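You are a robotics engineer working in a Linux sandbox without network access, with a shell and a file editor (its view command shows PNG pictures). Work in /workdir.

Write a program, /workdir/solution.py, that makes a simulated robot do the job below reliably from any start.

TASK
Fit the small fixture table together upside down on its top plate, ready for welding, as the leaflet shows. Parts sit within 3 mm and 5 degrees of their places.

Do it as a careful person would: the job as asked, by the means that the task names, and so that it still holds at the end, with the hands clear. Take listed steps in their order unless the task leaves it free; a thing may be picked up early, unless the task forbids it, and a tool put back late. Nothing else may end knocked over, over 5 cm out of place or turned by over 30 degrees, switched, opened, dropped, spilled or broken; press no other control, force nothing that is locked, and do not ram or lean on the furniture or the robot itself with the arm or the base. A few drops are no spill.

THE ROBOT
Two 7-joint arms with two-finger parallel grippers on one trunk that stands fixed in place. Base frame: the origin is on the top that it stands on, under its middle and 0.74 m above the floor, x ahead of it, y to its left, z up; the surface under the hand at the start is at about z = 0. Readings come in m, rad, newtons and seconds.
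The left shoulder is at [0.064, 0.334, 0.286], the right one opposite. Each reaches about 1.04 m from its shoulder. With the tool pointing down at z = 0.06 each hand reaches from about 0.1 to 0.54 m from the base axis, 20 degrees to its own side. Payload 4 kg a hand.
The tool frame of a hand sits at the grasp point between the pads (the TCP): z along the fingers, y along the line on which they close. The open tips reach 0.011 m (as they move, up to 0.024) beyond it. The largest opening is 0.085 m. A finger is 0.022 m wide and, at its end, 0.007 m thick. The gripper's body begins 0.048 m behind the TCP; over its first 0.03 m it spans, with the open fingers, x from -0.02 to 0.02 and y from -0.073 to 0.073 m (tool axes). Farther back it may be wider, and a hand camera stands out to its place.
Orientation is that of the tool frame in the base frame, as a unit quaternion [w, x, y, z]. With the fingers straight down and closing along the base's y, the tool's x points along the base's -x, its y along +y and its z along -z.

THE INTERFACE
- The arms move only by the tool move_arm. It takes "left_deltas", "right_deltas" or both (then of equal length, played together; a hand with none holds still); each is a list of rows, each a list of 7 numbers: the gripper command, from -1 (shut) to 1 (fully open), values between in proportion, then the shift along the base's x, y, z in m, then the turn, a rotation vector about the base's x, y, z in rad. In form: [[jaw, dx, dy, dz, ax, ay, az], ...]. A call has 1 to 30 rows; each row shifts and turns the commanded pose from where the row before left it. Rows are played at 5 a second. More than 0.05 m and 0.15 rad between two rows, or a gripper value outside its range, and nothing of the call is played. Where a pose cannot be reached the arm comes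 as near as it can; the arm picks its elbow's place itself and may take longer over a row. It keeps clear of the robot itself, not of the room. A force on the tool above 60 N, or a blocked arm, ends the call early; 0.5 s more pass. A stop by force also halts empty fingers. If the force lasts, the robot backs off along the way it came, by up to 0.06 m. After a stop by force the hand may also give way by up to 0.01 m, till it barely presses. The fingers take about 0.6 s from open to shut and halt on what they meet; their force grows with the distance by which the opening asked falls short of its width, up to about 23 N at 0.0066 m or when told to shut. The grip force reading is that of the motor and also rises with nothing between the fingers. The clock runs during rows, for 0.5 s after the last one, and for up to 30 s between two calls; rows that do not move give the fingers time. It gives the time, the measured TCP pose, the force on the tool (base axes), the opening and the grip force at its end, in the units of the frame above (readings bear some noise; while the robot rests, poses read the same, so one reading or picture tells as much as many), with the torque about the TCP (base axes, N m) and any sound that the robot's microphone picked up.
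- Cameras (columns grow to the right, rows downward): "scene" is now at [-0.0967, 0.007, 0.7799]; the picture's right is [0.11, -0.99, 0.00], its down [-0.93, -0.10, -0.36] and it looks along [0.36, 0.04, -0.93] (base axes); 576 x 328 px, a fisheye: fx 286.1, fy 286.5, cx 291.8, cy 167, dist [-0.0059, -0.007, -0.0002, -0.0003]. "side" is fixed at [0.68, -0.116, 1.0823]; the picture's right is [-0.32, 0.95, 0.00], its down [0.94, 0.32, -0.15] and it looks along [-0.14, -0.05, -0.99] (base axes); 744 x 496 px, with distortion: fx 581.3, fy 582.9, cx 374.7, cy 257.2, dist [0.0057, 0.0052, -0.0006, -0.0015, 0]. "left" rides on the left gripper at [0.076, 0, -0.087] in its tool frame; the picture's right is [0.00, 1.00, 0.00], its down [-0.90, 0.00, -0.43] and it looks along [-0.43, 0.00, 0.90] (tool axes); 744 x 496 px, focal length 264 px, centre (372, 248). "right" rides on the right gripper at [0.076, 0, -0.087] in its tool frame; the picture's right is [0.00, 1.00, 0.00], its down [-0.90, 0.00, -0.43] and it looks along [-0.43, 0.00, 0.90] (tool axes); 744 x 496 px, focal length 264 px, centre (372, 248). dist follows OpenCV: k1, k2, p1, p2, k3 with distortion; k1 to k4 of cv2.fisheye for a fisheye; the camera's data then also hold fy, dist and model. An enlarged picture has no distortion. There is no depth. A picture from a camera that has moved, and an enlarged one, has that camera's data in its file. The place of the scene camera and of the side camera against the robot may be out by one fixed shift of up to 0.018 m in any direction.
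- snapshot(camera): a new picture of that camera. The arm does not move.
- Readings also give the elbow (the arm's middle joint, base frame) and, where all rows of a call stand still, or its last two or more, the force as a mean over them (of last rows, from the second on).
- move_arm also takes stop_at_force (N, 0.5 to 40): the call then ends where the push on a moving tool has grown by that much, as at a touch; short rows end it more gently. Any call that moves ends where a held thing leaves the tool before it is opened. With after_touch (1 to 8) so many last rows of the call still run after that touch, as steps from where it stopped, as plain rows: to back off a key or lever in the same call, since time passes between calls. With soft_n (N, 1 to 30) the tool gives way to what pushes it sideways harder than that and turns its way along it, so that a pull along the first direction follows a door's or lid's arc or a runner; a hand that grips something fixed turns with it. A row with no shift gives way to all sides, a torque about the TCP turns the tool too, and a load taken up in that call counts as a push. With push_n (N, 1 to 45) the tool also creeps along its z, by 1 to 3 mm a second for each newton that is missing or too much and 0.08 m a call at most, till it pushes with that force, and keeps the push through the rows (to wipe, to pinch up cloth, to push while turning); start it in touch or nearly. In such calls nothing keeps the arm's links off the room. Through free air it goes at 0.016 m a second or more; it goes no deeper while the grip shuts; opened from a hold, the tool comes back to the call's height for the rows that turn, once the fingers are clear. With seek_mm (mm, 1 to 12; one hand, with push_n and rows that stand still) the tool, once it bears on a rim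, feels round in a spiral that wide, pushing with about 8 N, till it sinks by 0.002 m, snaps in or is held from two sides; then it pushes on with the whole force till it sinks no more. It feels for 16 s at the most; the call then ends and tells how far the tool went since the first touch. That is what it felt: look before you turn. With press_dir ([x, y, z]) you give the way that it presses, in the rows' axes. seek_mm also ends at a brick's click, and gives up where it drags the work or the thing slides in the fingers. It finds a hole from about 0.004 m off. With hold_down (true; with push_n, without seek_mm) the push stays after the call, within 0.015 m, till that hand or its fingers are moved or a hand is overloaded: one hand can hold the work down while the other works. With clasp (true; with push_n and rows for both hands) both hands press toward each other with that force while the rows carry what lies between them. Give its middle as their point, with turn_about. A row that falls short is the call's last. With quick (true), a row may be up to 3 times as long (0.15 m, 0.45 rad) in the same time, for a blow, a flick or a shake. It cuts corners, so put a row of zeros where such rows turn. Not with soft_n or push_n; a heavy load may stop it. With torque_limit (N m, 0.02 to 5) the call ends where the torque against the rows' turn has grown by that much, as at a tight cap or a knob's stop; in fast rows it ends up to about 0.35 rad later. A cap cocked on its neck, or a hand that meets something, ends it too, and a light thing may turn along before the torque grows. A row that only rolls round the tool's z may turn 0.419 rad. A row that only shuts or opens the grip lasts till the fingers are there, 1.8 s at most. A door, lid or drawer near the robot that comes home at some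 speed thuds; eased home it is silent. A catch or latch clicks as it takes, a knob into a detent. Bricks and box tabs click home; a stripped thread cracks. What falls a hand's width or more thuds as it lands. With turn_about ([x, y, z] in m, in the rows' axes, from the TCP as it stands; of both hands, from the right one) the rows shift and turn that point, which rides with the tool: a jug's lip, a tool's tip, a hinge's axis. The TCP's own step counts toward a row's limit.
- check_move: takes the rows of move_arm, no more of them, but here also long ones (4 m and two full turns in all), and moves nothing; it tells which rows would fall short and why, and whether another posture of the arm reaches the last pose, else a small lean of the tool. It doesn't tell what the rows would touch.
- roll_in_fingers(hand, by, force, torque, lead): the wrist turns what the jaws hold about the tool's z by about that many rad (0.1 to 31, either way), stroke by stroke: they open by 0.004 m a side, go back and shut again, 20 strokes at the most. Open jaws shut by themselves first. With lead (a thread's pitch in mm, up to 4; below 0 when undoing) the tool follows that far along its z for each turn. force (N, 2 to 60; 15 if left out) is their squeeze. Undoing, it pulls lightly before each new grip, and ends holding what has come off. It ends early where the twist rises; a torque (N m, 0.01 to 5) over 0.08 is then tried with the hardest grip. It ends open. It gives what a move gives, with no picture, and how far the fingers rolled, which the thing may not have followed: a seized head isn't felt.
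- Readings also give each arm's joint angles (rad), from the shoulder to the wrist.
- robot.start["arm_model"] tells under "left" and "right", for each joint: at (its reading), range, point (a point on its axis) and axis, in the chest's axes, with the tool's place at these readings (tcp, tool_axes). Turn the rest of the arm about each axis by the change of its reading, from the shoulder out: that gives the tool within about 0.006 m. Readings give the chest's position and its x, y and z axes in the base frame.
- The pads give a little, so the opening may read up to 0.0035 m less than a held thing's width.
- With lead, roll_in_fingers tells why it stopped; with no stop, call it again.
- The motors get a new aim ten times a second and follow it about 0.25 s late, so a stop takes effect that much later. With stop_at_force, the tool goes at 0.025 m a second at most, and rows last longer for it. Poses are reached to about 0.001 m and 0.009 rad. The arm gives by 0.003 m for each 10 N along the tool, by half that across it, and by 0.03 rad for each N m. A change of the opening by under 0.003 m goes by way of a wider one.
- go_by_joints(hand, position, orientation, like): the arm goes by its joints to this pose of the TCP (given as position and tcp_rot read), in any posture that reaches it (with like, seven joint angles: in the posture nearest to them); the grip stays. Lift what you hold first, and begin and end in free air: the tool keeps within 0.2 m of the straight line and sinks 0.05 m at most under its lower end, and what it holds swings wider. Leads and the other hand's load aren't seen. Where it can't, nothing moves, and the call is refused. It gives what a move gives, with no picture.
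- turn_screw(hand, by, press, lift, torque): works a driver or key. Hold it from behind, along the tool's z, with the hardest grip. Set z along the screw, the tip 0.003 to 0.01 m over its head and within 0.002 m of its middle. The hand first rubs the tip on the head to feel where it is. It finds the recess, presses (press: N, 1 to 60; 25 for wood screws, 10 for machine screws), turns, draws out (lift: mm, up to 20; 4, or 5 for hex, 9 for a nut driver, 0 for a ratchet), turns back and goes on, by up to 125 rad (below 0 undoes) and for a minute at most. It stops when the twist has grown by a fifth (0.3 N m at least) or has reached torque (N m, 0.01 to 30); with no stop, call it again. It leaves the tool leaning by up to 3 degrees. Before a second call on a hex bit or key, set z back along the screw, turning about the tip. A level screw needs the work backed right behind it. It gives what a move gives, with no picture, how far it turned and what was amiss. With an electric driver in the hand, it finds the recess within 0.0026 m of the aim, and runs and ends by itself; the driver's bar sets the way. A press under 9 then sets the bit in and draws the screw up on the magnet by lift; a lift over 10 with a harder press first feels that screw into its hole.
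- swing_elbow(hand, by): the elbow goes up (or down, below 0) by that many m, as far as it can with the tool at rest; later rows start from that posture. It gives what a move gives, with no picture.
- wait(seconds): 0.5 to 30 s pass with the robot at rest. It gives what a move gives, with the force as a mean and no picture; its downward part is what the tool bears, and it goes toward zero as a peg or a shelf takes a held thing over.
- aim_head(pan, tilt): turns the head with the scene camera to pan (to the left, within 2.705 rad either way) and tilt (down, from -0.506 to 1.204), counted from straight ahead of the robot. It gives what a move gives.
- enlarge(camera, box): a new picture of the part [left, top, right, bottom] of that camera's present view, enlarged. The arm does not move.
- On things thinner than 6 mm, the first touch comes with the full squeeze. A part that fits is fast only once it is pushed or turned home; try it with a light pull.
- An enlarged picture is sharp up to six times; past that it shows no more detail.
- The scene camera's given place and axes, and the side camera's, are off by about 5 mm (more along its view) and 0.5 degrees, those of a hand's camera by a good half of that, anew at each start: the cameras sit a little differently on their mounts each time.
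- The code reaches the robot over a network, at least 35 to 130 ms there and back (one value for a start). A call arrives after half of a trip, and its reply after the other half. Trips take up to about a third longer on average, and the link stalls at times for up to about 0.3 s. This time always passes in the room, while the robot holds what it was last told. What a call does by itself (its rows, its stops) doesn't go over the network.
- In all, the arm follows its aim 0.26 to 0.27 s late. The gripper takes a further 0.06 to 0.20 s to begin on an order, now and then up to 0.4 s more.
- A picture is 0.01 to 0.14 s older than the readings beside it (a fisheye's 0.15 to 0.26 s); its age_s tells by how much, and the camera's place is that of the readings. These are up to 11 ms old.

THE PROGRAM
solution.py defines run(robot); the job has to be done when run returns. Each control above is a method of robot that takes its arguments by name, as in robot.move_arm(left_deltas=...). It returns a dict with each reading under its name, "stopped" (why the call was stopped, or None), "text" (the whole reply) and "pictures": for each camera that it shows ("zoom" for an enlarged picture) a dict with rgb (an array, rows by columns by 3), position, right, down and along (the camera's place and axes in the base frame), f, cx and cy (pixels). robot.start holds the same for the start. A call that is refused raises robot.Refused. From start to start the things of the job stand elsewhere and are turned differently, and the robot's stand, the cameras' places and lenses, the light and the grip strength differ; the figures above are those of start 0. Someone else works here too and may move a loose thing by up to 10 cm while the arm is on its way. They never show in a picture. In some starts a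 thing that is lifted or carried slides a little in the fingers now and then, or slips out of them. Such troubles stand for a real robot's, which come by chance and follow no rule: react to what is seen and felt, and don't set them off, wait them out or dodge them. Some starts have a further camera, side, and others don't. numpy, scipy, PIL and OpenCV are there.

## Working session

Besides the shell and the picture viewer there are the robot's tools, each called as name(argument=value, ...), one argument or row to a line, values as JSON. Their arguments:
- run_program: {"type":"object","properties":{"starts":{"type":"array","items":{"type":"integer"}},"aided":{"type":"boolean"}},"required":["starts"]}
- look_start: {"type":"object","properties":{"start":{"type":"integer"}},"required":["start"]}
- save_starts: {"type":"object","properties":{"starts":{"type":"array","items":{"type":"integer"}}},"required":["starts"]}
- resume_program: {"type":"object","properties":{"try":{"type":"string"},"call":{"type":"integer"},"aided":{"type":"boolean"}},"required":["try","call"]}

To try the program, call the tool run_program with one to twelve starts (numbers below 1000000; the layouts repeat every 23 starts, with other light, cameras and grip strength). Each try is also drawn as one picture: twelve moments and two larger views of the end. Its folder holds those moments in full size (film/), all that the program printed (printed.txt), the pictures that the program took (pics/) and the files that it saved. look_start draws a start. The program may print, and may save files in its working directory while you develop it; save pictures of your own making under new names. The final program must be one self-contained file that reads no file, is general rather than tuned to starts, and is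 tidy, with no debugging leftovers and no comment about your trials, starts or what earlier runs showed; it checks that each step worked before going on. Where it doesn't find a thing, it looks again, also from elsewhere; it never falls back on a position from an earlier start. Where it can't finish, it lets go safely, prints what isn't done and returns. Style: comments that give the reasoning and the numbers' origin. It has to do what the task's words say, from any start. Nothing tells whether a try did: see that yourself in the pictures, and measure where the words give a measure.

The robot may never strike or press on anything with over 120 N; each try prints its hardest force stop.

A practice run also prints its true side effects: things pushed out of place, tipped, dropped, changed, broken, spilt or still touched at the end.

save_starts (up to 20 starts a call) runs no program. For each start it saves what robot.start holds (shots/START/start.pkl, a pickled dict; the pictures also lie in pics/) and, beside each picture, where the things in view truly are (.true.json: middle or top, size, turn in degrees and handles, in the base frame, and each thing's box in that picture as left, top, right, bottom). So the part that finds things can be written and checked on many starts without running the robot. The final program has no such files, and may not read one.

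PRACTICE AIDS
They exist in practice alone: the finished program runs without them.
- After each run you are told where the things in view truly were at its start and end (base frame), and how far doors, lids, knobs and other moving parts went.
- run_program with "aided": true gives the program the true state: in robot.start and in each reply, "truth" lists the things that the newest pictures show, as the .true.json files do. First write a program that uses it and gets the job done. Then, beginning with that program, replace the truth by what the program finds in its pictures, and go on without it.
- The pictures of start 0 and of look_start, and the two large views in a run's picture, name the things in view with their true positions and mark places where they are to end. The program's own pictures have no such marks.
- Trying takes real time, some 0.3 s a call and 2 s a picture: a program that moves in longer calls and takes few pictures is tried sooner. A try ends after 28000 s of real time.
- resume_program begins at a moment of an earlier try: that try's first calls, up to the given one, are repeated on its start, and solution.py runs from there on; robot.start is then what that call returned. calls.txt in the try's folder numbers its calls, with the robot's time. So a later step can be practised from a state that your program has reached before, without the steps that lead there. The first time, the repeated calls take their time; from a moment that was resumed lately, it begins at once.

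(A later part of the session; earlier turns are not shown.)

```bash
cd /workdir && cat dev/s/30_arm.py dev/s/90_dev.py
```

```text
# ---------------------------------------------------------------- the arm

# The hand camera's mount, from the robot's description: place, then right, down and along.
CAMERA = Pose((0.076, 0, -0.087), np.array([(0, 1, 0), (-0.9028, 0, -0.4301), (-0.4301, 0, 0.9028)]).T)
UPPER, FORE, WRIST = 0.4209, 0.3144, 0.3095     # upper arm, forearm, and wrist's centre to TCP
SPAN = (0.267, 0.721)       # shoulder to wrist with the elbow a little inside its limits
BEND = 1.9                  # the same for the angle between forearm and hand
RECLINE = 0.2               # how far the upper arm may lean back: what is behind the robot is not seen
TWIST = 2.0                 # hand's turn from the arm's plane that leaves the last joint room to spare
SHUT, OPEN = -1.0, 1.0


def jaw_for(width):
    return width / 0.0425 - 1


def down(yaw, lean=0.0):
    """Fingers down with the camera's side toward yaw; lean swings the tips toward that side."""
    c, s = np.cos(yaw), np.sin(yaw)
    return np.array([[c, s, 0], [s, -c, 0], [0, 0, -1.0]]) @ turn((0, lean, 0))


def yaw_of(R):
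    """The yaw from which the least tilt leads to this hand orientation."""
    return np.arctan2(R[0, 1] + R[1, 0], R[0, 0] - R[1, 1])


class Arm:
    """Moves one hand by absolute poses, and keeps track of the pose last commanded (aim)."""

    def __init__(self, robot, side):
        self.robot, self.side = robot, side
        model = robot.start['arm_model'][side]
        chest = Pose(robot.start['chest position'], np.transpose(robot.start['chest axes']))
        self.zero, self.limits = np.array(model['at']), np.transpose(model['range'])
        self.points, self.axes = chest(model['point']), unit(np.array(model['axis']) @ chest.R.T)
        self.tool = chest @ Pose(model['tcp'], Rotation.from_matrix(np.transpose(model['tool_axes'])).as_matrix())
        self.shoulder = at_height(self.points[0], self.points[1, 2])
        self.jaw, self.correction = OPEN, np.zeros(6)
        self.fence = None       # a pose whose +y side the wrist keeps out of
        self.take(robot.start)
        self.aim = self.pose

    def take(self, reply):
        w, x, y, z = reply[self.side + '_tcp_rot']
        self.pose = Pose(reply[self.side + '_position'], Rotation.from_quat([x, y, z, w]).as_matrix())
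        self.elbow, self.force = np.array(reply[self.side + '_elbow']), np.array(reply[self.side + '_contact_force'])
        self.opening, self.stopped = reply[self.side + '_opening'], reply.get('stopped')

    def view(self):
        self.robot.wait(seconds=0.5)        # a picture is older than its camera's data: let the arm settle
        picture = self.robot.snapshot(camera=self.side)['pictures'][self.side]
        return View(picture, self.correction, self.opening)

    # -- postures

    def forward(self, angles):
        """The tool's pose at these joint angles, and each joint's point and axis."""
        chain, points, axes = Pose(), [], []
        for point, axis, angle in zip(self.points, self.axes, angles - self.zero):
            points.append(chain(point))
            axes.append(chain.R @ axis)
            chain = chain @ Pose(point, turn(angle * axis)) @ Pose(-point)
        return chain @ self.tool, np.array(points), np.array(axes)

    def elbow_up(self, goal):
        """Joint angles for the pose with the upper arm untwisted (damped least squares)."""
        free, solutions = [0, 1, 3, 4, 5, 6], []
        for roll in (-2, 0, 2):
            angles = np.array([self.azimuth(goal.p) * np.sign(self.axes[0, 2]), 0.5, 0, 1.4, 0, 1.2, roll])
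            for _ in range(50):
                pose, points, axes = self.forward(angles)
                miss = np.r_[goal.p - pose.p, 0.3 * rotvec(goal.R @ pose.R.T)]
                slopes = np.hstack([np.cross(axes, pose.p - points), 0.3 * axes])[free].T
                step = slopes.T @ np.linalg.solve(slopes @ slopes.T + 2e-4 * np.eye(6), miss)
                angles[free] += step / max(1, np.abs(step).max() / 0.4)
                angles = np.clip(angles, self.limits[0] + 0.02, self.limits[1] - 0.02)
            solutions.append((np.linalg.norm(miss), list(angles)))
        return min(solutions)[1]

    def by_joints(self, angles):
        pose = self.forward(np.array(angles))[0]
        x, y, z, w = Rotation.from_matrix(pose.R).as_quat().tolist()
        self.take(self.robot.go_by_joints(hand=self.side, position=pose.p.tolist(), orientation=[w, x, y, z],
                                          like=[float(a) for a in angles]))
        self.aim = self.pose

    def park(self):
        """Upper arm upright and the hand high: out of the head's view and of the other arm's way."""
        self.by_joints([-0.15 * np.sign(self.shoulder[1] * self.axes[0, 2]), 0.02, 0, 1.0, 0, 0.7, 0])

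    def raise_elbow(self):
        """The elbow drifts round the line from shoulder to wrist; swung far out it could meet a wall."""
        line, out = unit(self.pose((0, 0, -WRIST)) - self.shoulder), self.elbow - self.shoulder
        out = out - line * (line @ out)
        drop = np.linalg.norm(out) * np.hypot(line[0], line[1]) - out[2]
        if drop > 0.025:
            self.take(self.robot.swing_elbow(hand=self.side, by=float(drop)))

    # -- reach

    def azimuth(self, p):
        return bearing(p - self.shoulder)

    def reaches(self, pose):
        """Whether the arm takes the pose with its elbow up and its wrist neither over nor behind the shoulder."""
        wrist = pose.p - WRIST * pose.R[:, 2]
        line = wrist - self.shoulder
        span, out = np.linalg.norm(line), np.hypot(line[0], line[1])
        if (not SPAN[0] <= span <= SPAN[1] or out < 0.12 or line[0] < -0.6 * out
                or (self.fence and (wrist - self.fence.p) @ self.fence.R[:, 1] > 0)):
            return False
        slope = np.arctan2(line[2], out)
        upper = slope + np.arccos((span ** 2 + UPPER ** 2 - FORE ** 2) / (2 * span * UPPER))
        fore = slope - np.arccos((span ** 2 + FORE ** 2 - UPPER ** 2) / (2 * span * FORE))
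        bend = (np.cos(fore) * heading(bearing(line)) + np.sin(fore) * UP) @ pose.R[:, 2]
        return upper < np.pi / 2 + RECLINE and bend > np.cos(BEND)

    def twist(self, pose):
        return wrap(yaw_of(pose.R) - self.azimuth(pose((0, 0, -WRIST))))

    def within_reach(self, pose, about=None):
        """The pose, tilted about its TCP (or another point) as little as brings it within reach."""
        about = pose.p if about is None else about
        axis = unit(np.cross(UP, about - self.shoulder))
        for angle, sign in itertools.product(np.arange(0, 0.8, 0.01), (1, -1)):
            tilted = Pose(about, turn(sign * angle * axis)) @ (pose + -about)
            if self.reaches(tilted):
                return tilted
        return pose

    def facing(self, target, yaw, lean, distance, above):
        """The hand's pose that shows the target from that distance, above the picture's middle by that tangent."""
        pose = Pose(target, down(yaw, lean)) @ Pose(-CAMERA((0, -above * distance, distance)))
        return self.within_reach(pose, target)

    # -- moves

    def move(self, poses, step=0.049, **options):
        """Straight from pose to pose in rows of at most step; tells whether it ran to the end."""
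        rows = []
        for pose in poses:
            change = np.r_[pose.p - self.aim.p, rotvec(pose.R @ self.aim.R.T)]
            count = int(np.ceil(max(1, np.linalg.norm(change[:3]) / step, np.linalg.norm(change[3:]) / 0.149)))
            rows += [[float(self.jaw), *(change / count).tolist()]] * count
            self.aim = pose
        for first in range(0, len(rows), 30):
            self.take(self.robot.move_arm(**{self.side + '_deltas': rows[first:first + 30]}, **options))
            if self.stopped:
                self.aim = self.pose
                return False
        if 'push_n' in options:         # the push moves the commanded height by itself
            self.aim = Pose(at_height(self.aim.p, self.pose.p[2]), self.aim.R)
        return True

    def rise_to(self, height):
        self.move([self.within_reach(Pose(at_height(self.aim.p, max(height, self.aim.p[2])), self.aim.R))], step=0.02)

    def grip(self, jaw):
        self.jaw = jaw
        self.move([self.aim])

    def feel(self, pose, force=5):
        """Goes slowly toward the pose; tells whether it touched something on the way."""
        return not self.move([pose], step=0.005, stop_at_force=force)

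    def rub(self, point, push):
        """Slides the hand level to over the point at 5 mm a second, pressing down with push."""
        self.move([Pose(at_height(point, self.aim.p[2]), self.aim.R)], step=0.001, push_n=push, press_dir=[0, 0, -1])

    def own_up(self):
        """Takes the measured pose as the commanded one, so that the next move makes up for the
        difference. Only after a slow move: a fast one leaves a lag that goes by itself."""
        self.aim = self.pose

    def legs(self, goal, height, via):
        """Lists of poses: up to the height, across by the points via (turning over the last), down to the goal.

        The yaw is counted from the arm's plane, so the hand never turns through its last joint's stop.
        """
        def state(pose):
            yaw, azimuth = yaw_of(pose.R), self.azimuth(pose((0, 0, -WRIST)))
            return np.r_[pose.p, azimuth + wrap(yaw - azimuth), rotvec(down(yaw).T @ pose.R)]

        first, last = state(self.aim), state(goal)
        way = [first, first.copy(), last.copy(), last]
        for middle in way[1:3]:
            middle[2] = max(middle[2], height)
        stages = [(point, first[3]) for point in via] + [(point, last[3]) for point in via[-1:]]
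        way[2:2] = [np.r_[point[:2], height, yaw, (first[4:] + last[4:]) / 2] for point, yaw in stages]
        legs = []
        for a, b in zip(way, way[1:]):
            count = np.ceil(max(np.linalg.norm(b[:3] - a[:3]) / 0.044, np.linalg.norm(b[3:] - a[3:]) / 0.13, 1))
            legs.append([self.within_reach(Pose(x[:3], down(x[3]) @ turn(x[4:])))
                         for x in np.linspace(a, b, 3 * int(count) + 1)])
        return legs

    def follow(self, legs):
        """Every third pose makes a row. Each leg's first row stands still, so that no corner is cut."""
        legs = [leg for leg in legs if not (np.allclose(leg[0].p, leg[-1].p) and np.allclose(leg[0].R, leg[-1].R))]
        self.move([pose for leg in legs for pose in leg[::3]][1:] or [self.aim])

    def astray(self):
        return (np.linalg.norm(self.pose.p - self.aim.p) > 0.012
                or np.linalg.norm(rotvec(self.pose.R @ self.aim.R.T)) > 0.08)


# ================= development recorder (never part of the final file) =================
import pickle, sys, traceback, functools, time as _time
np.set_printoptions(precision=1, suppress=True, linewidth=200)
_out = open('trace.txt', 'w')
_S = dict(t=0, depth=0, truth=[], n=0, pics=[], hist=[], stack=[], job=None, r=None, last={}, notes=[])
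_SH = {'long rib': LONG, 'short rib': SHORT, 'red leg frame': FRAME}
_HOOK = globals().get('_HOOK')
def _log(*a): print('%6.1f c%.0f #%d' % (_S['t'], _time.process_time(), _S['n']), ' ' * _S['depth'], *a, file=_out, flush=True)
def _vs(th):
    c = [t for t in _S['truth'] if _SH.get(t['name'], PLATE if 'plate' in t['name'] else LEAFLET if 'leaf' in t['name'] else None) is th.shape]
    if not c: return ''
    t = min(c, key=lambda t: np.linalg.norm(t['centre'] - th.pose.p)); y = np.radians(t['yaw'])
    d = turn(-y * UP) @ (th.pose.p - t['centre']) * 1e3
    return 'vs truth %s yaw %.1f tilt %.1f/%s' % (d, np.degrees(wrap(2 * (bearing(th.pose.R[:, 0]) - y)) / 2), np.degrees(np.arccos(min(1, th.pose.R[2, 2]))), t['tilt'])
def _f(v):
    if isinstance(v, Thing): return '%s@%s' % (v.shape.name, _f(v.pose))
    if isinstance(v, Shape): return v.name
    if isinstance(v, Plan): return 'PLAN %s %s goal %s' % (_f(v.part), _f(v.grip), _f(v.goal))
    if isinstance(v, Grip): return '[%s cost %.2f tool-tilt %.0f roll %.0f]' % (v.kind, v.cost, np.degrees(np.arccos(-v.start.R[2, 2])), np.degrees(np.arcsin(v.pose.R[2, 1])))
    if isinstance(v, Pose): return '(%.4f %.4f %.4f y%.1f t%.0f)' % (*v.p, np.degrees(bearing(v.R[:, 0])), np.degrees(np.arccos(np.clip(v.R[2, 2], -1, 1))))
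    if isinstance(v, (float, np.floating)): return '%.2f' % v
    if isinstance(v, np.ndarray) and v.shape == (3,): return '[%.3f %.3f %.3f]' % tuple(v)
    if isinstance(v, tuple) and len(v) < 5: return ' '.join(map(_f, v))
    if isinstance(v, (bool, np.bool_, int, np.integer)) or v is None: return str(v)
    if isinstance(v, list): return 'x%d' % len(v)
    return '.'
class _Robot:
    def __init__(s, robot): s._r = robot; s.start = robot.start; s.Refused = robot.Refused; _S['truth'] = robot.start.get('truth') or []
    def __getattr__(s, name):
        def call(**kw):
            job = _S['job']
            if _HOOK and name == 'move_arm': kw = _HOOK(job, kw) or kw
            try: r = getattr(s._r, name)(**kw)
            except s.Refused as e: _log('REFUSED', name, e); raise
            _S['n'] += 1; _S['t'] = r.get('time', _S['t']); _S['truth'] = r.get('truth') or _S['truth']
            read = {k: v for k, v in r.items() if k not in ('pictures', 'arm_model')}
            if 'left_position' in r: _S['r'] = read
            _S['hist'].append((name, list(_S['stack']), read))
            for t in r.get('truth') or []:
                if 'plate' in t['name'] or 'leaf' in t['name']:
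                    o = _S['last'].get(t['name'], t); _S['last'][t['name']] = t
                    if np.linalg.norm(np.subtract(o['centre'], t['centre'])) > 0.0015: _log('MOVED', t['name'], o['centre'], t['centre'], o['yaw'], t['yaw'])
            if name in ('snapshot', 'enlarge'):
                p = dict(r['pictures'][kw['camera'] if name == 'snapshot' else 'zoom'])
                p['jpg'] = cv2.imencode('.jpg', p.pop('rgb')[..., ::-1], [cv2.IMWRITE_JPEG_QUALITY, 96, cv2.IMWRITE_JPEG_SAMPLING_FACTOR, cv2.IMWRITE_JPEG_SAMPLING_FACTOR_444])[1]
                st = dict(corr=job.arm.correction, things=[(t.shape.name, t.pose.p, t.pose.R) for t in job.scene.things()],
                          racks={k.name: (t.pose.p, t.pose.R) for k, t in job.scene.racks.items()},
                          fitted={k: (t.pose.p, t.pose.R) for k, t in job.scene.fitted.items()},
                          held=job.held and (job.held.shape.name, job.in_hand.p, job.in_hand.R)) if job and job.scene else {}
                _S['pics'].append(dict(tag='/'.join(_S['stack'][-3:]), n=_S['n'], cam=kw['camera'], pic=p, read=_S['r'], truth=r.get('truth'), **st))
                _log('picture', len(_S['pics']) - 1)
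            elif name == 'swing_elbow': _log('  elbow', kw['by'], r[kw['hand'] + '_elbow'], np.array(r[kw['hand'] + '_position']) * 1e3 - job.arm.aim.p * 1e3, r.get('stopped') or '')
            elif name == 'go_by_joints': _log('  by joints', np.array(kw['like']), r.get('stopped') or '')
            elif name == 'move_arm' and job and job.arm:
                a = job.arm; h = a.side; p = np.array(r[h + '_position']); opts = {k: v for k, v in kw.items() if 'deltas' not in k and k != 'press_dir'}
                ex = [l for l in r['text'].split('\n') if 'short' in l or 'sound' in l or 'heard' in l or 'left the' in l]
                if opts or r['stopped'] or ex or 'caught' in _S['stack'] or np.linalg.norm(p - a.aim.p) > 0.006 and len(kw.get(h + '_deltas', ())) < 30:
                    _log('  move', list(opts), 'pos-aim', turn(-yaw_of(a.aim.R) * UP) @ (p - a.aim.p) * 1e3, 'z %.1f' % (p[2] * 1e3), 'F', turn(-yaw_of(a.aim.R) * UP) @ r[h + '_contact_force'], 'o %.1f' % (r[h + '_opening'] * 1e3), (r['stopped'] or '')[:40], [l[:90] for l in ex] or '')
            return r
        return call
def _trace(cls, name):
    fn = getattr(cls, name)
    @functools.wraps(fn)
    def w(self, *a, **k):
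        if cls is Job: _S['job'] = self
        job = _S['job']; quiet = name in ('measure', 'track_plate', 'doubted', 'rough_poses', 'lie_of', 'next_plan', 'route', 'add_standing', 'look', 'travel', 'note'); c0 = _time.process_time()
        if not quiet: _log('>', name, *map(_f, a))
        _S['depth'] += 1; _S['stack'].append(name)
        try: r = fn(self, *a, **k)
        except Exception as e: _log('!', name, repr(e), [(t['centre'], t['yaw'], t['tilt']) for t in _S['truth'] if job.held and _SH.get(t['name']) is job.held.shape] if name in ('advance',) else ''); raise
        finally: _S['depth'] -= 1; _S['stack'].pop()
        cpu = _time.process_time() - c0
        if name == 'measure':
            if r > (0.5 if 'lie_of' not in _S['stack'] else 2) or 'inspect' in _S['stack'][-1:] or 'check_parts' in _S['stack'][-1:]: _log('<', name, _f(float(r)), _f(a[0]), _vs(a[0]), _f(_S.get('match')))
        elif name == 'doubted':
            if r: _log('<', name, r, _f(a[0]), _f(_S.get('match')), _f(_S.get('fitted')), _vs(a[0]))
        elif name == 'track_plate': _log('<', name, _f(r), _f(_S.get('match')), _f(self.scene.plate), _vs(self.scene.plate))
        elif name == 'route':
            if r is None or cpu > 1.5 or len(r) > 3: _log('<', name, r and 'legs %d height %.3f' % (len(r), r[1][0].p[2]), 'cpu %.1f' % cpu)
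        elif name == 'look':
            if not r: _log('<', name, 'NO VIEW', *map(_f, a))
        elif name == 'lie_of': _log('<', name, _f(r), _vs(r[1]), 'cpu %.1f' % cpu)
        elif name == 'note': _log('<', name, _f(a[0]), 'loose' if a[0] in self.scene.loose else 'fitted')
        elif name == 'survey': _log('<', name, [t.shape.name[:2] for t in self.scene.loose], [_f(t) + _vs(t) for t in self.scene.fixed if t.shape is LEAFLET], self.arm.correction * 1e3)
        elif name in ('work_in', 'caught', 'grip_anew', 'pick'): _log('<', name, _f(r), self.held and _vs(Thing(self.held.shape, self.arm.pose @ self.in_hand)))
        elif r is not None and name not in ('head_view', 'both_sides', 'over_plate'): _log('<', name, _f(r), 'cpu %.1f' % cpu if cpu > 1.5 else '')
        return r
    setattr(cls, name, w)
for _n in [n for n, f in vars(Job).items() if callable(f) and n[0] != '_' and n not in ('check_hold', 'crosswise', 'stops', 'at_place')]: _trace(Job, _n)
for _n in ('next_plan', 'route'): _trace(Scene, _n)
_fit = fit
def fit(*a, **k):
    r = _fit(*a, **k); _S['match'] = tuple(map(float, r)); _S['fitted'] = a[0].pose; return r
_run = run
def run(robot):
    try: _run(_Robot(robot))
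    except Exception: _log(traceback.format_exc()); print('CRASH', traceback.format_exc()[-300:])
    finally:
        _log('END'); pickle.dump(_S['pics'], open('log.pkl', 'wb')); pickle.dump(_S['hist'], open('hist.pkl', 'wb'))
```

```bash
cd /workdir && cat dev/s/20_vision.py; cat dev/t_plan.py; cat dev/tv.py; cat dev/ed.py; cat dev/build.sh
```

```text
# ---------------------------------------------------------------- seeing

Match = namedtuple('Match', 'overall lengthwise cross')


def ramp(value, low, high):
    return np.clip((value - low) / (high - low), 0, 1)


class View:
    """One picture without distortion: its camera, and how much each pixel looks like a part."""

    def __init__(self, picture, correction=np.zeros(6), opening=None):
        axes = np.column_stack([picture['right'], picture['down'], picture['along']])
        self.given = Pose(picture['position'], Rotation.from_matrix(axes).as_matrix())
        self.camera = self.given.nudged(correction)
        self.f = picture['f']
        self.centre = np.array([picture['cx'], picture['cy']]) - 0.5    # pixels counted at their middles
        # The cameras' colour casts differ, so each picture is balanced to make the bench's wood
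        # (its commonest warm colour) come out as 160 : 133 : 94. Steel is then grey or bluish.
        rgb = picture['rgb'].astype(np.float32) + 6
        r, g, b = rgb.reshape(-1, 3).T
        wood = (r > 1.3 * b) & (r * b < 1.02 * g * g) & (g > 60)
        if wood.mean() > 0.03:
            rgb *= np.float32((160, 133, 94) / np.median(rgb.reshape(-1, 3)[wood], axis=0))
        r, g, b = np.log(cv2.GaussianBlur(rgb, (0, 0), 0.6)).transpose(2, 0, 1)
        self.rgb = rgb
        self.mask = {'steel': ramp(r - b, 0.42, 0.16), 'red': ramp(r - g - 0.6 * (g - b), 0.15, 0.38)}
        self.wood = np.uint8((np.abs(r - b - 0.56) < 0.16) & (np.abs(r - g - 0.2) < 0.09) & (g > np.log(50)))
        self.clear = np.ones(r.shape, np.uint8)
        if opening is not None:
            self.blank_fingers(opening)

    def blank_fingers(self, opening):
        """The gripper's outline in its own camera, as tangents from the optical axis."""
        inner = opening / 2 / 0.125
        finger = [(inner - 0.015, 0.06), (inner + 0.13, 0.06), (inner + 0.24, 0.28), (inner + 0.47, 0.28),
                  (inner + 1.3, 0.85), (inner + 1.3, 1.1), (-0.1, 1.1), (-0.1, 0.68), (inner - 0.015, 0.68)]
        for side in (-1, 1):
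            cv2.fillPoly(self.clear, [np.int32(self.centre + self.f * np.array(finger) * (side, 1))], 0)

    def project(self, points, camera=None):
        x = (camera or self.camera).inverse()(points)
        return self.centre + self.f * x[..., :2] / np.maximum(x[..., 2:], 1e-3)

    def read(self, layer, pixels, outside=0.0):
        return map_coordinates(layer, [pixels[..., 1], pixels[..., 0]], output=np.float32, order=1, cval=outside)

    def shows(self, points):
        return self.read(self.clear, self.project(points)) > 0.99

    def outline(self, thing, others, creases=False):
        """The thing's edge points in sight (own axes); for each the outward normal in the picture,
        whether it is on the rim of the thing's image, and whether its edge runs lengthwise."""
        shape, eye = thing.shape, thing.pose.inverse()(self.camera.p)
        point, first, second = shape.edges.transpose(1, 0, 2)
        sight, along = eye - point, np.cross(first, second)
        facing = np.array([(sight * first).sum(1) > 0, (sight * second).sum(1) > 0])
        rim = facing[0] != facing[1]
        out = unit(np.cross(along, sight))
        out *= np.sign((out * (first + second)).sum(1, keepdims=True))
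        world = thing.pose(point + 3e-4 * (first + second))
        # Edges on the bench are left out: their shadows would shift them.
        use = (rim | (creases & facing.all(0))) & (world[:, 2] > 0.002) & self.shows(world)
        for other in [thing, *others]:
            use[use] = ~other.hides(self.camera.p, world[use])
        if shape is FRAME:
            # The tubes' long corners are rounded to 3 mm; the outline runs inside the sharp corner.
            rounded = np.abs(np.where(point[:, 2] > 0.027, along[:, 0], along[:, 2]))
            point = point + 0.003 * rounded[:, None] * (out - first - second)
        point, along, out = point[use], along[use], out[use]
        pixel = self.project(thing.pose(point))
        normal = unit(self.project(thing.pose(point + 1e-4 * along)) - pixel)[:, ::-1] * (-1, 1)
        normal *= np.sign(((self.project(thing.pose(point + 1e-4 * out)) - pixel) * normal).sum(1, keepdims=True))
        return point, normal, rim[use], np.abs(along[:, 0]) > 0.7

    def seek(self, thing, point, normal, rim, reach):
        """Seeks each edge point within reach (m) across its edge; gives the pixels, and which were found."""
        pixel, mask = self.project(thing.pose(point)), self.mask[thing.shape.colour]
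        span = max(1.5, reach * self.f / np.linalg.norm(self.camera.p - thing.pose.p))
        steps = np.arange(-round(2 * span) - 6, round(2 * span) + 7) / 2
        probes = (pixel[:, None, None] + steps[:, None, None] * normal[:, None, None]
                  + np.array([-1, 0, 1])[:, None] * (normal[:, ::-1] * (-1, 1))[:, None, None])

        def slope(layer, blur):
            return gaussian_filter1d(self.read(layer, probes, np.nan).mean(2), blur, 1, order=1, mode='nearest')

        strength = np.nan_to_num(np.sqrt(sum(slope(self.rgb[..., c], 1.3) ** 2 for c in range(3))))
        # Of the peaks, prefer a near one, and on a rim one where the part's colour ends.
        leaving = np.nan_to_num(-slope(mask, 2.5)) * 7 * rim[:, None]
        peak = (strength >= np.roll(strength, 1, 1)) & (strength > np.roll(strength, -1, 1)) & (np.abs(steps) <= span)
        merit = peak * np.sqrt(strength) * np.maximum(0, 0.3 + leaving) * np.exp(-0.5 * (steps / span) ** 2)
        best, rows = np.clip(merit.argmax(1), 1, len(steps) - 2), np.arange(len(point))
        before, top, after = (strength[rows, best + k] for k in (-1, 0, 1))
        shift = steps[best] + 0.25 * (before - after) / np.minimum(before - 2 * top + after, -1e-6)
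        pixel = pixel + shift[:, None] * normal
        # Just inside the edge there must be the part's colour, unless that face is too dark to show any.
        inside, outside = (self.read(self.rgb[..., 1], pixel + side * normal) for side in (-1.2, 1.2))
        fits = (self.read(mask, pixel - 1.2 * normal) > 0.4) | (inside < np.minimum(80, 0.7 * outside))
        return pixel, (merit.max(1, initial=0) > 0) & (top > 3) & fits

    def cover(self, thing):
        """The pixels that the thing covers, and two more all round."""
        layer = np.zeros(self.clear.shape, np.uint8)
        for box in thing.pose(thing.shape.corners).reshape(-1, 8, 3):
            if self.camera.inverse()(box)[:, 2].min() > 0.02:
                cv2.fillConvexPoly(layer, cv2.convexHull(np.int32(np.round(self.project(box)))), 1)
        return cv2.dilate(layer, np.ones((5, 5))) > 0

    def unexplained(self, shape, known):
        """How much each pixel looks like a part of that shape that is not among the known things."""
        layer = self.mask[shape.colour].copy()
        r, g, b = np.log(cv2.GaussianBlur(self.rgb, (0, 0), 0.6)).transpose(2, 0, 1)
        if shape is SHORT:
            layer *= ramp(b - r, 0.12, 0.28)        # blued steel; the plate and the long ribs are grey
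        for thing in known:
            cover = self.cover(thing)
            if thing.shape is PLATE and shape is LONG and cover.any():
                # Lit alike, a long rib is about twice as bright as the plate round it.
                ground = cv2.medianBlur(np.uint8(40 * np.where(cover, g, np.median(g[cover]))), 81) / 40
                layer[cover] *= ramp(g - ground, 0.12, 0.35)[cover]
            elif thing.shape in (shape, LEAFLET, COLUMN) or (thing.shape is SHORT and shape is LONG):
                layer[cover] = np.minimum(layer[cover], 0.3)
        return np.where(self.clear, layer, 0.3)

    def bars(self, shape, height, around, radius, count, layer=None):
        """Rough poses of the shape's main bar, lying level at that height near a point.

        The picture is laid flat at that height and turned in steps; a bar has the part's colour
        along its core, and not on its flanks nor past its ends. A rib's flanks are taken halfway
        to its neighbours in the rack, 45 mm away.
        """
        core, flank = {PLATE: (0.095, 0.118), FRAME: (0.011, 0.034)}.get(shape, (0.001, 0.0225))
        cell = 0.004 if shape is PLATE else 0.002
        half = round((radius + shape.high[0] + 0.03) / cell)
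        axis = np.arange(-half, half + 1) * cell
        grid = np.stack([*np.meshgrid(around[0] + axis, around[1] + axis), np.full((len(axis),) * 2, height)], -1)
        layer = np.where(self.clear, self.mask[shape.colour], 0.4) if layer is None else layer
        flat = self.read(layer, self.project(grid), 0.4)
        length, width, aside = (round(v / cell) for v in (shape.high[0] - 0.004, core, flank))
        beyond, too_far, hits = round((shape.high[0] + 0.022) / cell), np.hypot(axis, axis[:, None]) > radius, []
        for yaw in np.radians(np.arange(0, 180, 1.5)):
            turned = cv2.warpAffine(flat, cv2.getRotationMatrix2D((half, half), np.degrees(yaw), 1), flat.shape)
            body, strip, end = (cv2.blur(turned, (2 * a + 1, 2 * b + 1))
                                for a, b in ((length, width), (length, 1), (3, max(1, width))))
            score = (body - 0.35 * (np.roll(strip, aside, 0) + np.roll(strip, -aside, 0))
                     - 0.15 * (np.roll(end, beyond, 1) + np.roll(end, -beyond, 1)))
            score[too_far] = 0
            for row, col in np.argwhere((score > 0.35) & (score == cv2.dilate(score, np.ones((9, 25))))):
                hits.append((score[row, col], yaw, axis[col], axis[row]))
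        poses = []
        for _, yaw, x, y in sorted(hits, reverse=True)[:100 * count]:
            pose = level(at_height(around, height), yaw) @ Pose((x, y, 0))
            if len(poses) < count and not any(in_line(pose, other, 0.02) for other in poses):
                poses.append(pose)
        return poses


def slide(thing, views, others, reach):
    """Shifts the thing lengthwise to where its ends and notches best part its colour from the rest.

    On the plate all is steel, so a step in brightness counts too (in full from 30 grey levels).
    """
    shifts = np.arange(-reach, reach, 0.0005)
    score = -np.abs(shifts)
    for view in views:
        point, normal, _, lengthwise = view.outline(thing, others)
        pixel = view.project(thing.pose(point[~lengthwise] + shifts[:, None, None] * (1, 0, 0)))
        out, mask, green = normal[~lengthwise], view.mask[thing.shape.colour], view.rgb[..., 1]
        score += (view.read(mask, pixel - 2 * out, 0.5) - view.read(mask, pixel + 2 * out, 0.5)).sum(1)
        score += ramp(np.abs(view.read(green, pixel - out) - view.read(green, pixel + out)), 0, 30).sum(1)
    thing.pose = thing.pose @ Pose((shifts[score.argmax()], 0, 0))


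def fit(thing, views, others, give, reach=0.004, calibrate=False):
    """Moves the thing till its edges lie on those in the views.

    give: how far its pose may be off (shifts and turns in its own axes). With calibrate, the
    common error of the views' camera mount is solved for as well and put into the views.
    Returns the shares of its edges that lie within a pixel of those seen.
    """
    start, x = thing.pose, np.zeros(12 if calibrate else 6)
    spread = np.r_[give, [0.005] * 3, [0.01] * 3][:len(x)]      # the mount: as stated for the robot
    for span in (reach, reach / 2, reach / 4, 0, 0):
        seen, lengthwise, hit = [], [], []
        for view in views:
            point, normal, rim, runs = view.outline(thing, others, span == 0 and 'rib' in thing.shape.name)
            pixel, found = view.seek(thing, point, normal, rim, span)
            seen.append((view, point[found], pixel[found], normal[found]))
            lengthwise += list(runs)
            hit += list(found)

        def misses(x):
            pose = start.nudged(x[:6])
            return np.concatenate([((view.project(pose(point), view.given.nudged(x[6:]) if calibrate else None)
                                     - pixel) * normal).sum(1) for view, point, pixel, normal in seen])

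        # Robust weights, scaled to the span: a miss of a third of it counts half.
        scale = max(0.4, span * views[0].f / np.linalg.norm(views[0].camera.p - start.p) / 3)
        for _ in range(4):
            miss = misses(x)
            slopes = np.column_stack([(misses(x + 1e-6 * e) - miss) / 1e-6 for e in np.eye(len(x))])
            weighted = slopes.T / (scale ** 2 + miss ** 2) / 4      # neighbouring points err together
            x -= np.linalg.solve(weighted @ slopes + np.diag(spread ** -2.0), weighted @ miss + x / spread ** 2)
        thing.pose = start.nudged(x[:6])
        if calibrate:
            for view in views:
                view.camera = view.given.nudged(x[6:])
    lengthwise, hit = np.array(lengthwise, bool), np.array(hit, bool)
    hit[hit.copy()] = np.abs(misses(x)) < 1
    groups = (hit, 20), (hit[lengthwise], 20), (hit[~lengthwise], 6)        # fewer points than that prove little
    return Match(*(some.sum() / max(least, len(some)) for some, least in groups))


def centre_line(views, layers, pose, shape):
    """The straight line near a rough level pose along which all views have the most of their layers."""
    stations, top = np.linspace(-0.85, 0.85, 13), 0.15 if shape is FRAME else 0.075
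    across, heights = np.linspace(-0.03, 0.03, 21), np.linspace(0, top, 26)
    grid = level(at_height(pose.p, 0), bearing(pose.R[:, 0]))(
        np.stack(np.meshgrid(stations * shape.high[0], across, heights, indexing='ij'), -1))
    volume = sum(view.read(cv2.GaussianBlur(layer, (0, 0), 0.01 * view.f / np.linalg.norm(view.camera.p - pose.p)),
                           view.project(grid), 0.3) for view, layer in zip(views, layers))
    a, h, b, k = np.indices(volume.shape[1:] * 2).reshape(4, -1)        # both ends' cells
    total = sum(cut[np.int32(a + t * (b - a) + 0.5), np.int32(h + t * (k - h) + 0.5)]
                for t, cut in zip(np.linspace(0, 1, len(stations)), volume))
    best = total.argmax()
    first, last = grid[0, a[best], h[best]], grid[-1, b[best], k[best]]
    along = unit(last - first)
    side = unit(np.cross(UP, along))
    return Pose((first + last) / 2, np.column_stack([along, side, np.cross(along, side)]))
exec(open('/workdir/dev/tv.py').read())
def P(p): return '(%.3f %.3f %.3f y%.0f t%.0f)'%(*p.p,np.degrees(bearing(p.R[:,0])),np.degrees(np.arccos(np.clip(p.R[2,2],-1,1))))
def setup(run,k=-1):
    L=load(run); e=L[k]; job=job_of(run,e); sc=job.scene
    sc.ground=[v for v in (view(x,e['corr']) for x in L if 'calibrate' in x['tag']) if v.camera.p[2]>0.3]
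    leaf=[t for t in sc.fixed if t.shape is LEAFLET]
    if leaf: job.arm.fence=leaf[0].pose@Pose((0,LEAFLET.high[1],0))
    return job,L
def play(sc,until=4,quiet=False):
    out=[]
    for n in range(30):
        idx=min(set(range(11))-set(sc.fitted))
        if idx>=until: return True,out
        c0=time.process_time(); pl=sc.next_plan(idx)
        if not pl: out.append('NO PLAN %d'%idx); quiet or print('  NO PLAN',idx,'cpu %.1f'%(time.process_time()-c0)); return False,out
        part=pl.part; fit_=np.linalg.norm(pl.goal.p-sc.place(idx).p)<0.001
        out.append(pl.grip.kind+('!' if fit_ else ''))
        quiet or print('  ',idx,part.shape.name,P(part.pose),pl.grip.kind,'cost %.1f'%pl.grip.cost,'->','PLACE' if fit_ else P(pl.goal),'cpu %.1f'%(time.process_time()-c0),flush=True)
        sc.forget(part); part.pose=pl.goal
        if fit_: sc.fitted[idx]=part
        else: sc.loose.append(part)
    return False,out
if __name__=='__main__':
  for run in sys.argv[1:]:
    job,L=setup(run); sc=job.scene; print(run,[P(p.pose) for p in sc.parts(LONG)],sc.missing(LONG))
    if sc.missing(LONG):
        v=[view(x) for x in L[-3:]]; pose=job.rough_poses(LONG,v[0],sc.plate.pose.p)[0]; job.note(job.lie_of(LONG,pose,v)[1])
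    play(sc)
import sys,time; sys.path.insert(0,'/workdir/dev')
from lg import *
for f in sorted(glob.glob('/workdir/dev/s/[0-8]*.py')): exec(compile(open(f).read(),f,'exec'))
np.set_printoptions(precision=2,suppress=True,linewidth=170)
SH={'long rib':LONG,'short rib':SHORT,'red leg frame':FRAME}
BY={'long rib':LONG,'short rib':SHORT,'leg frame':FRAME,'plate':PLATE,'leaflet':LEAFLET}
def view(e,corr=None):
    if corr is None: corr=e.get('corr',np.zeros(6))
    return View(pic(e),np.zeros(6) if e['cam']=='scene' else corr,None if e['cam']=='scene' else e['read'][e['cam']+'_opening'])
def known(e): return [Thing(BY[n],Pose(p,R)) for n,p,R in e['things'] if n in BY]
def tthing(t):
    return Thing(SH.get(t['name'],PLATE),level(t['centre'] if t['name'] in SH else [*t['centre'][:2],0.0025],np.radians(t['yaw'])))
def draw(v,things,others=(),z=1):
    im=np.clip(v.rgb[...,::-1],0,255).astype('u1'); im[v.clear==0]=im[v.clear==0]//2+60
    im=cv2.resize(im,None,fx=z,fy=z,interpolation=cv2.INTER_CUBIC)
    for t in things:
        point,normal,rim,_=v.outline(t,[o for o in others if o is not t],t.shape in (LONG,SHORT)); pixel,found=v.seek(t,point,normal,rim,0); u=v.project(t.pose(point))
        ok=found&(np.abs(((u-pixel)*normal).sum(1))<1)
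        for q,o in zip(u,ok): cv2.circle(im,tuple(np.int32(((q+.5)*z-.5)*16)),14,(0,255,0) if o else (255,0,255),-1,cv2.LINE_AA,4)
    return im
def diff(t,tt):
    d=tt.pose.inverse()@t.pose
    if d.R[0,0]<0: d=d@level((0,0,0),np.pi)
    return np.r_[d.p*1e3,np.degrees(rotvec(d.R))]
def calib(L):
    return next(e['corr'] for e in L if 'corr' in e and e['corr'].any())
class FakeArm(Arm):
    def __init__(s,start,side,read=None):
        class R: pass
        r=R(); r.start=start; Arm.__init__(s,r,side)
        if read: s.take(read); s.aim=s.pose
def scene_of(run,e):
    """A Scene as the program believed it at that picture."""
    n=int(run.split('start')[1]); st=pickle.load(open('/workdir/shots/%d/start.pkl'%(n if n<25 else n%23),'rb'))
    arm=FakeArm(st,e['cam'],e['read']); arm.correction=e['corr']
    T=known(e); sc=Scene(arm,T[0]); sc.fixed+=[t for t in T if t.shape is LEAFLET]
    for k,(p,R) in e['racks'].items(): sc.racks[BY[k]]=Thing(RACK[BY[k]],Pose(p,R))
    for t in T:
        if t.shape in (LONG,SHORT,FRAME):
            i=next((i for i,(p,R) in e['fitted'].items() if np.allclose(p,t.pose.p)),None)
            if i is None: sc.loose.append(t)
            else: sc.fitted[i]=t
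    return sc
def job_of(run,e):
    j=Job(None); j.scene=scene_of(run,e); j.arm=j.scene.arm; return j
def vs(th,truth):
    c=[t for t in truth if SH.get(t['name']) is th.shape]; t=min(c,key=lambda t:np.linalg.norm(t['centre']-th.pose.p)); y=np.radians(t['yaw'])
    return np.r_[turn(-y*UP)@(th.pose.p-t['centre'])*1e3,np.degrees(wrap(2*(bearing(th.pose.R[:,0])-y))/2),np.degrees(np.arccos(min(1,th.pose.R[2,2])))-t['tilt']]
def sub(name,old,new,count=1):
    import glob
    path=name if '/' in name else glob.glob('/workdir/dev/s/*%s*'%name)[0]
    s=open(path).read(); assert s.count(old)>=1,(path,old); open(path,'w').write(s.replace(old,new,count))
#!/bin/bash
# build.sh [dev [extra file]]
cd /workdir/dev/s
python - "$@" <<'P'
import sys,glob
parts=[open(f).read().strip('\n') for f in sorted(glob.glob('[0-8]*.py'))]
s='\n\n\n'.join(parts)+'\n'
if len(sys.argv)>2: s+='\n\n'+open(sys.argv[2]).read()
if len(sys.argv)>1: s+=open('90_dev.py').read()
compile(s,'solution.py','exec'); open('/workdir/solution.py','w').write(s)
P
```

```bash
cd /workdir && ls runs/020_start9 && grep -v "move \[" runs/020_start9/trace.txt | sed -n '30,200p' | cut -c1-230
```

```text
calls.txt
film
film.png
hist.pkl
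log.pkl
pics
printed.txt
solution.py
trace.txt
  58.1 c14 #30   > advance 0
  58.1 c14 #30    < next_plan PLAN leg frame@(0.5495 0.2989 0.0575 y171.1 t0) [top cost 0.00 tool-tilt 0 roll 0] goal (0.5495 0.3439 0.0575 y0.1 t0) 
  58.1 c14 #30    > inspect PLAN leg frame@(0.5495 0.2989 0.0575 y171.1 t0) [top cost 0.00 tool-tilt 0 roll 0] goal (0.5495 0.3439 0.0575 y0.1 t0)
  74.4 c14 #33      picture 8
  74.4 c14 #33     < measure 1.00 leg frame@(0.5498 0.2987 0.0576 y171.2 t0) vs truth [ 0.3 -0.6 -0.4] yaw 0.2 tilt 0.1/0 1.00 1.00 1.00
  74.4 c14 #33    < inspect True 
  74.4 c14 #33    > pick leg frame@(0.5498 0.2987 0.0576 y171.2 t0) [top cost 0.00 tool-tilt 0 roll 0]
  81.5 c14 #37    < pick True vs truth [-0.6  0.3  0.4] yaw 0.2 tilt 0.2/0
  81.5 c14 #37    > set_down (0.5495 0.3439 0.0575 y0.1 t0) 0.05
  85.9 c14 #39     > let_go 0.05
  88.2 c14 #41   > advance 0
  88.2 c14 #41    < next_plan PLAN long rib@(0.6828 0.1754 0.0231 y90.1 t0) [top cost 0.00 tool-tilt 0 roll 0] goal (0.4499 0.1915 0.0210 y0.1 t0) 
  88.2 c14 #41    > inspect PLAN long rib@(0.6828 0.1754 0.0231 y90.1 t0) [top cost 0.00 tool-tilt 0 roll 0] goal (0.4499 0.1915 0.0210 y0.1 t0)
  92.8 c14 #44      picture 9
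  92.8 c14 #44     < measure 1.00 long rib@(0.6828 0.1750 0.0232 y90.1 t0) vs truth [ 0.   0.8 -0.8] yaw 0.1 tilt 0.1/0 1.00 1.00 1.00
  92.8 c14 #44    < inspect True 
  92.8 c14 #44    > pick long rib@(0.6828 0.1750 0.0232 y90.1 t0) [top cost 0.00 tool-tilt 0 roll 0]
  99.8 c14 #48    < pick True vs truth [-0.1 -0.1 -1. ] yaw 0.4 tilt 0.1/0
  99.8 c14 #48    > seat (0.0000 -0.0565 0.0185 y180.0 t0) True
  99.8 c15 #48      < route legs 5 height 0.088 cpu 0.2
 102.0 c15 #49      ! travel Dropped() 
 102.0 c15 #49     ! seat Dropped() 
 102.0 c15 #49    ! advance Dropped() [([0.817, 0.175, 0.024], -90.0, 0), ([0.772, 0.175, 0.024], -90.0, 0), ([0.727, 0.175, 0.024], -90.0, 0), ([0.683, 0.174, 0.024], -90.0, 0)]
 103.5 c15 #50   > find_lost [0.547 0.129 0.149]
 107.2 c15 #53     picture 10
 107.2 c15 #53    < track_plate True 0.98 1.00 0.95 plate@(0.4502 0.1350 0.0025 y-179.9 t0) vs truth [-0.2 -0.  -0.5] yaw 0.1 tilt 0.0/0
 107.2 c15 #53    > add_fallen long rib . [0.547 0.129 0.000]
 107.2 c15 #53     < rough_poses x1 
 107.2 c15 #53     > both_sides (0.6915 0.1646 0.0250 y90.0 t0) 0.15
 112.3 c15 #56       picture 11
 116.0 c15 #59       picture 12
 116.0 c21 #59     < lie_of 0.83 long rib@(0.6831 0.1742 0.0236 y90.1 t0) vs truth [-0.2  0.1 -0.4] yaw 0.1 tilt 0.2/0 cpu 6.0
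 116.0 c21 #59     < note long rib@(0.6831 0.1742 0.0236 y90.1 t0) loose
 116.0 c21 #59    < add_fallen True cpu 6.5
 116.0 c21 #59    > check_parts x1
 116.0 c22 #59   > advance 0
 116.0 c22 #59    < next_plan PLAN long rib@(0.6831 0.1742 0.0236 y90.1 t0) [top cost 0.00 tool-tilt 0 roll 0] goal (0.4500 0.1915 0.0210 y0.1 t0) 
 116.0 c22 #59    > inspect PLAN long rib@(0.6831 0.1742 0.0236 y90.1 t0) [top cost 0.00 tool-tilt 0 roll 0] goal (0.4500 0.1915 0.0210 y0.1 t0)
 128.1 c22 #62      picture 13
 128.1 c22 #62     < measure 1.00 long rib@(0.6831 0.1741 0.0235 y90.1 t0) vs truth [-0.1  0.1 -0.5] yaw 0.1 tilt 0.0/0 1.00 1.00 1.00
 128.1 c22 #62    < inspect True 
 128.1 c22 #62    > pick long rib@(0.6831 0.1741 0.0235 y90.1 t0) [top cost 0.00 tool-tilt 0 roll 0]
 135.1 c22 #66    < pick True vs truth [-0.1 -0.2 -0.1] yaw 0.2 tilt 0.3/0
 135.1 c22 #66    > seat (0.0000 -0.0565 0.0185 y180.0 t0) True
 135.1 c23 #66      < route legs 5 height 0.089 cpu 0.3
 143.1 c23 #69     picture 14
 143.1 c23 #69     < track_plate True 0.98 0.99 0.98 plate@(0.4499 0.1351 0.0025 y-179.9 t0) vs truth [ 0.1 -0.1 -0.5] yaw 0.1 tilt 0.0/0
 146.7 c23 #71     > work_in (0.4569 0.1916 0.0322 y0.1 t180)
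 149.6 c23 #73     < work_in True vs truth [-0.4 -0.2 -0.4] yaw 0.2 tilt 0.0/0
 149.6 c23 #73    < seat True 
 149.6 c23 #73    > let_go 0.02
 152.1 c23 #75    > over_plate
 156.6 c23 #78      picture 15
 159.6 c23 #81      picture 16
 159.6 c23 #81    < track_plate True 0.95 0.97 0.93 plate@(0.4503 0.1349 0.0025 y-179.9 t0) vs truth [-0.3  0.1 -0.5] yaw 0.1 tilt 0.0/0
 159.6 c23 #81    > check_parts x2
 159.6 c24 #81   > advance 1
 159.6 c24 #81    < next_plan PLAN long rib@(0.7278 0.1754 0.0231 y90.1 t0) [top cost 0.00 tool-tilt 0 roll 0] goal (0.4504 0.0784 0.0210 y0.1 t0) 
 159.6 c24 #81    > inspect PLAN long rib@(0.7278 0.1754 0.0231 y90.1 t0) [top cost 0.00 tool-tilt 0 roll 0] goal (0.4504 0.0784 0.0210 y0.1 t0)
 164.9 c24 #84      picture 17
 164.9 c25 #84     < measure 1.00 long rib@(0.7280 0.1750 0.0232 y90.1 t0) vs truth [-0.   1.  -0.8] yaw 0.1 tilt 0.0/0 1.00 1.00 0.99
 164.9 c25 #84    < inspect True 
 164.9 c25 #84    > pick long rib@(0.7280 0.1750 0.0232 y90.1 t0) [top cost 0.00 tool-tilt 0 roll 0]
 172.8 c25 #88    < pick True vs truth [-0.2  0.3 -0.3] yaw 0.2 tilt 0.3/0
 172.8 c25 #88    > seat (0.0000 0.0565 0.0185 y180.0 t0) True
 176.2 c25 #89      ! travel Dropped() 
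 176.2 c25 #89     ! seat Dropped() 
 176.2 c25 #89    ! advance Dropped() [([0.817, 0.175, 0.024], -90.0, 0), ([0.772, 0.175, 0.024], -90.0, 0), ([0.636, 0.16, 0.014], -69.0, 89), ([0.45, 0.192, 0.021], 0.0, 0)]
 177.6 c25 #90   > find_lost [0.574 0.118 0.179]
 182.2 c25 #93     picture 18
 182.2 c25 #93    < track_plate True 0.95 0.99 0.91 plate@(0.4499 0.1348 0.0026 y-179.9 t0) vs truth [ 0.1  0.2 -0.4] yaw 0.1 tilt 0.0/0
 182.2 c25 #93    > add_fallen long rib . [0.574 0.118 0.000]
 182.2 c26 #93     < rough_poses x3 
 182.2 c26 #93     > both_sides (0.6338 0.1558 0.0250 y111.0 t0) 0.15
 188.2 c26 #96       picture 19
 191.5 c26 #99       picture 20
 191.5 c33 #99     < lie_of 0.89 long rib@(0.6361 0.1600 0.0140 y110.8 t89) vs truth [0.  0.1 0. ] yaw -0.2 tilt 88.7/89 cpu 6.6
 191.5 c33 #99     < note long rib@(0.6361 0.1600 0.0140 y110.8 t89) loose
 191.5 c33 #99    < add_fallen True cpu 7.3
 191.5 c33 #99    > check_parts x1
 191.5 c33 #99   > advance 1
 191.5 c34 #99    < next_plan PLAN long rib@(0.6361 0.1600 0.0140 y110.8 t89) [side cost 0.00 tool-tilt 5 roll 85] goal (0.4411 -0.0200 0.0020 y-179.9 t90) 
 191.5 c34 #99    > inspect PLAN long rib@(0.6361 0.1600 0.0140 y110.8 t89) [side cost 0.00 tool-tilt 5 roll 85] goal (0.4411 -0.0200 0.0020 y-179.9 t90)
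 191.5 c34 #99     > both_sides (0.6361 0.1600 0.0140 y110.8 t89)
 202.5 c34 #102       picture 21
 206.0 c34 #105       picture 22
 206.0 c34 #105     < measure 0.85 long rib@(0.6362 0.1599 0.0136 y110.8 t89) vs truth [ 0.2  0.1 -0.4] yaw -0.2 tilt 88.7/89 0.85 0.87 0.81
 206.0 c34 #105    < inspect True 
 206.0 c34 #105    > pick long rib@(0.6362 0.1599 0.0136 y110.8 t89) [side cost 0.00 tool-tilt 5 roll 85]
 217.0 c34 #110    < pick True vs truth [ 0.3 -0.6 -0.2] yaw -0.7 tilt 88.8/89
 217.0 c34 #110    > set_down (0.4411 -0.0200 0.0020 y-179.9 t90) 0.04
 225.4 c35 #112     > let_go 0.04
 227.8 c35 #114   > advance 1
 227.8 c35 #114    < next_plan PLAN long rib@(0.7728 0.1755 0.0231 y90.1 t0) [top cost 0.50 tool-tilt 3 roll 3] goal (0.4500 0.0783 0.0211 y0.1 t0) 
 227.8 c35 #114    > inspect PLAN long rib@(0.7728 0.1755 0.0231 y90.1 t0) [top cost 0.50 tool-tilt 3 roll 3] goal (0.4500 0.0783 0.0211 y0.1 t0)
 232.7 c35 #117      picture 23
 232.7 c35 #117     < measure 0.97 long rib@(0.7743 0.1751 0.0233 y90.0 t4) vs truth [-0.1  2.3 -0.7] yaw 0.0 tilt 4.0/0 0.97 1.00 0.91
 232.7 c35 #117    < inspect True 
 232.7 c36 #117    > pick long rib@(0.7743 0.1751 0.0233 y90.0 t4) [top cost 0.60 tool-tilt 3 roll 3]
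 241.2 c36 #121    < pick True vs truth [ 0.1 -0.2 -1.1] yaw 0.3 tilt 3.6/3
 241.2 c36 #121    > seat (0.0000 0.0565 0.0185 y180.0 t0) True
 247.1 c36 #124     picture 24
 247.1 c36 #124     < track_plate True 0.96 0.95 1.00 plate@(0.4500 0.1351 0.0025 y-179.9 t0) vs truth [ 0.  -0.1 -0.5] yaw 0.1 tilt 0.0/0
 250.4 c36 #126     > work_in (0.4592 0.0786 0.0353 y0.1 t180)
 255.5 c36 #130     < work_in True vs truth [-0.7 -0.3 -1.1] yaw 0.1 tilt 0.3/0
 255.5 c36 #130    < seat True 
 255.5 c36 #130    > let_go 0.02
 257.9 c36 #132    > over_plate
 262.3 c36 #135      picture 25
 265.1 c36 #138      picture 26
 265.1 c37 #138    < track_plate True 0.97 0.98 0.96 plate@(0.4502 0.1351 0.0026 y-179.9 t0) vs truth [-0.2 -0.1 -0.4] yaw 0.1 tilt 0.0/0
 265.1 c37 #138    > check_parts x2
 265.1 c38 #138   > advance 2
 265.1 c38 #138    < next_plan PLAN long rib@(0.8178 0.1756 0.0231 y90.1 t0) [top cost 2.20 tool-tilt 21 roll -7] goal (0.4501 0.2271 0.0211 y0.1 t0) 
 265.1 c38 #138    > inspect PLAN long rib@(0.8178 0.1756 0.0231 y90.1 t0) [top cost 2.20 tool-tilt 21 roll -7] goal (0.4501 0.2271 0.0211 y0.1 t0)
 273.7 c38 #141      picture 27
 273.7 c38 #141     < measure 0.76 long rib@(0.8175 0.1751 0.0232 y90.0 t0) vs truth [-0.1  0.5 -0.8] yaw 0.0 tilt 0.1/0 0.75 0.82 0.65
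 273.7 c38 #141    < inspect True 
 273.7 c39 #141    > pick long rib@(0.8175 0.1751 0.0232 y90.0 t0) [top cost 2.20 tool-tilt 21 roll -7]
 281.3 c39 #145    < pick True vs truth [ 0.1  0.4 -0.3] yaw -0.2 tilt 7.8/8
 281.3 c39 #145    > seat (-0.0000 -0.0920 0.0185 y180.0 t0) True
 287.4 c39 #148     picture 28
 287.4 c39 #148     < track_plate True 0.93 0.90 0.99 plate@(0.4503 0.1352 0.0025 y180.0 t0) vs truth [-0.3 -0.2 -0.5] yaw -0.0 tilt 0.0/0
 291.5 c39 #150     > work_in (0.4579 0.2272 0.0359 y-0.0 t160)
 294.4 c39 #152     < work_in True vs truth [ 0.1  0.5 -0.9] yaw -0.1 tilt 0.4/0
 294.4 c39 #152    < seat True 
 294.4 c39 #152    > let_go 0.02
 297.3 c39 #154    > over_plate
 302.4 c39 #156        elbow 0.029993474140727117 [0.243, 0.3526, 0.6655] [ 0.4 -0.   1.7] 
 303.6 c39 #158      picture 29
 306.5 c39 #161      picture 30
 306.5 c39 #161    < track_plate True 0.89 0.86 0.93 plate@(0.4502 0.1352 0.0025 y-179.9 t0) vs truth [-0.2 -0.2 -0.5] yaw 0.1 tilt 0.0/0
 306.5 c39 #161    > check_parts x2
 306.5 c40 #161   > advance 3
 306.5 c42 #161    ! advance GiveUp('no long rib can be gripped') []
 306.5 c42 #161   ! assemble GiveUp('no long rib can be gripped') 
 306.5 c42 #161  > withdraw
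 310.4 c42 #162  END
```

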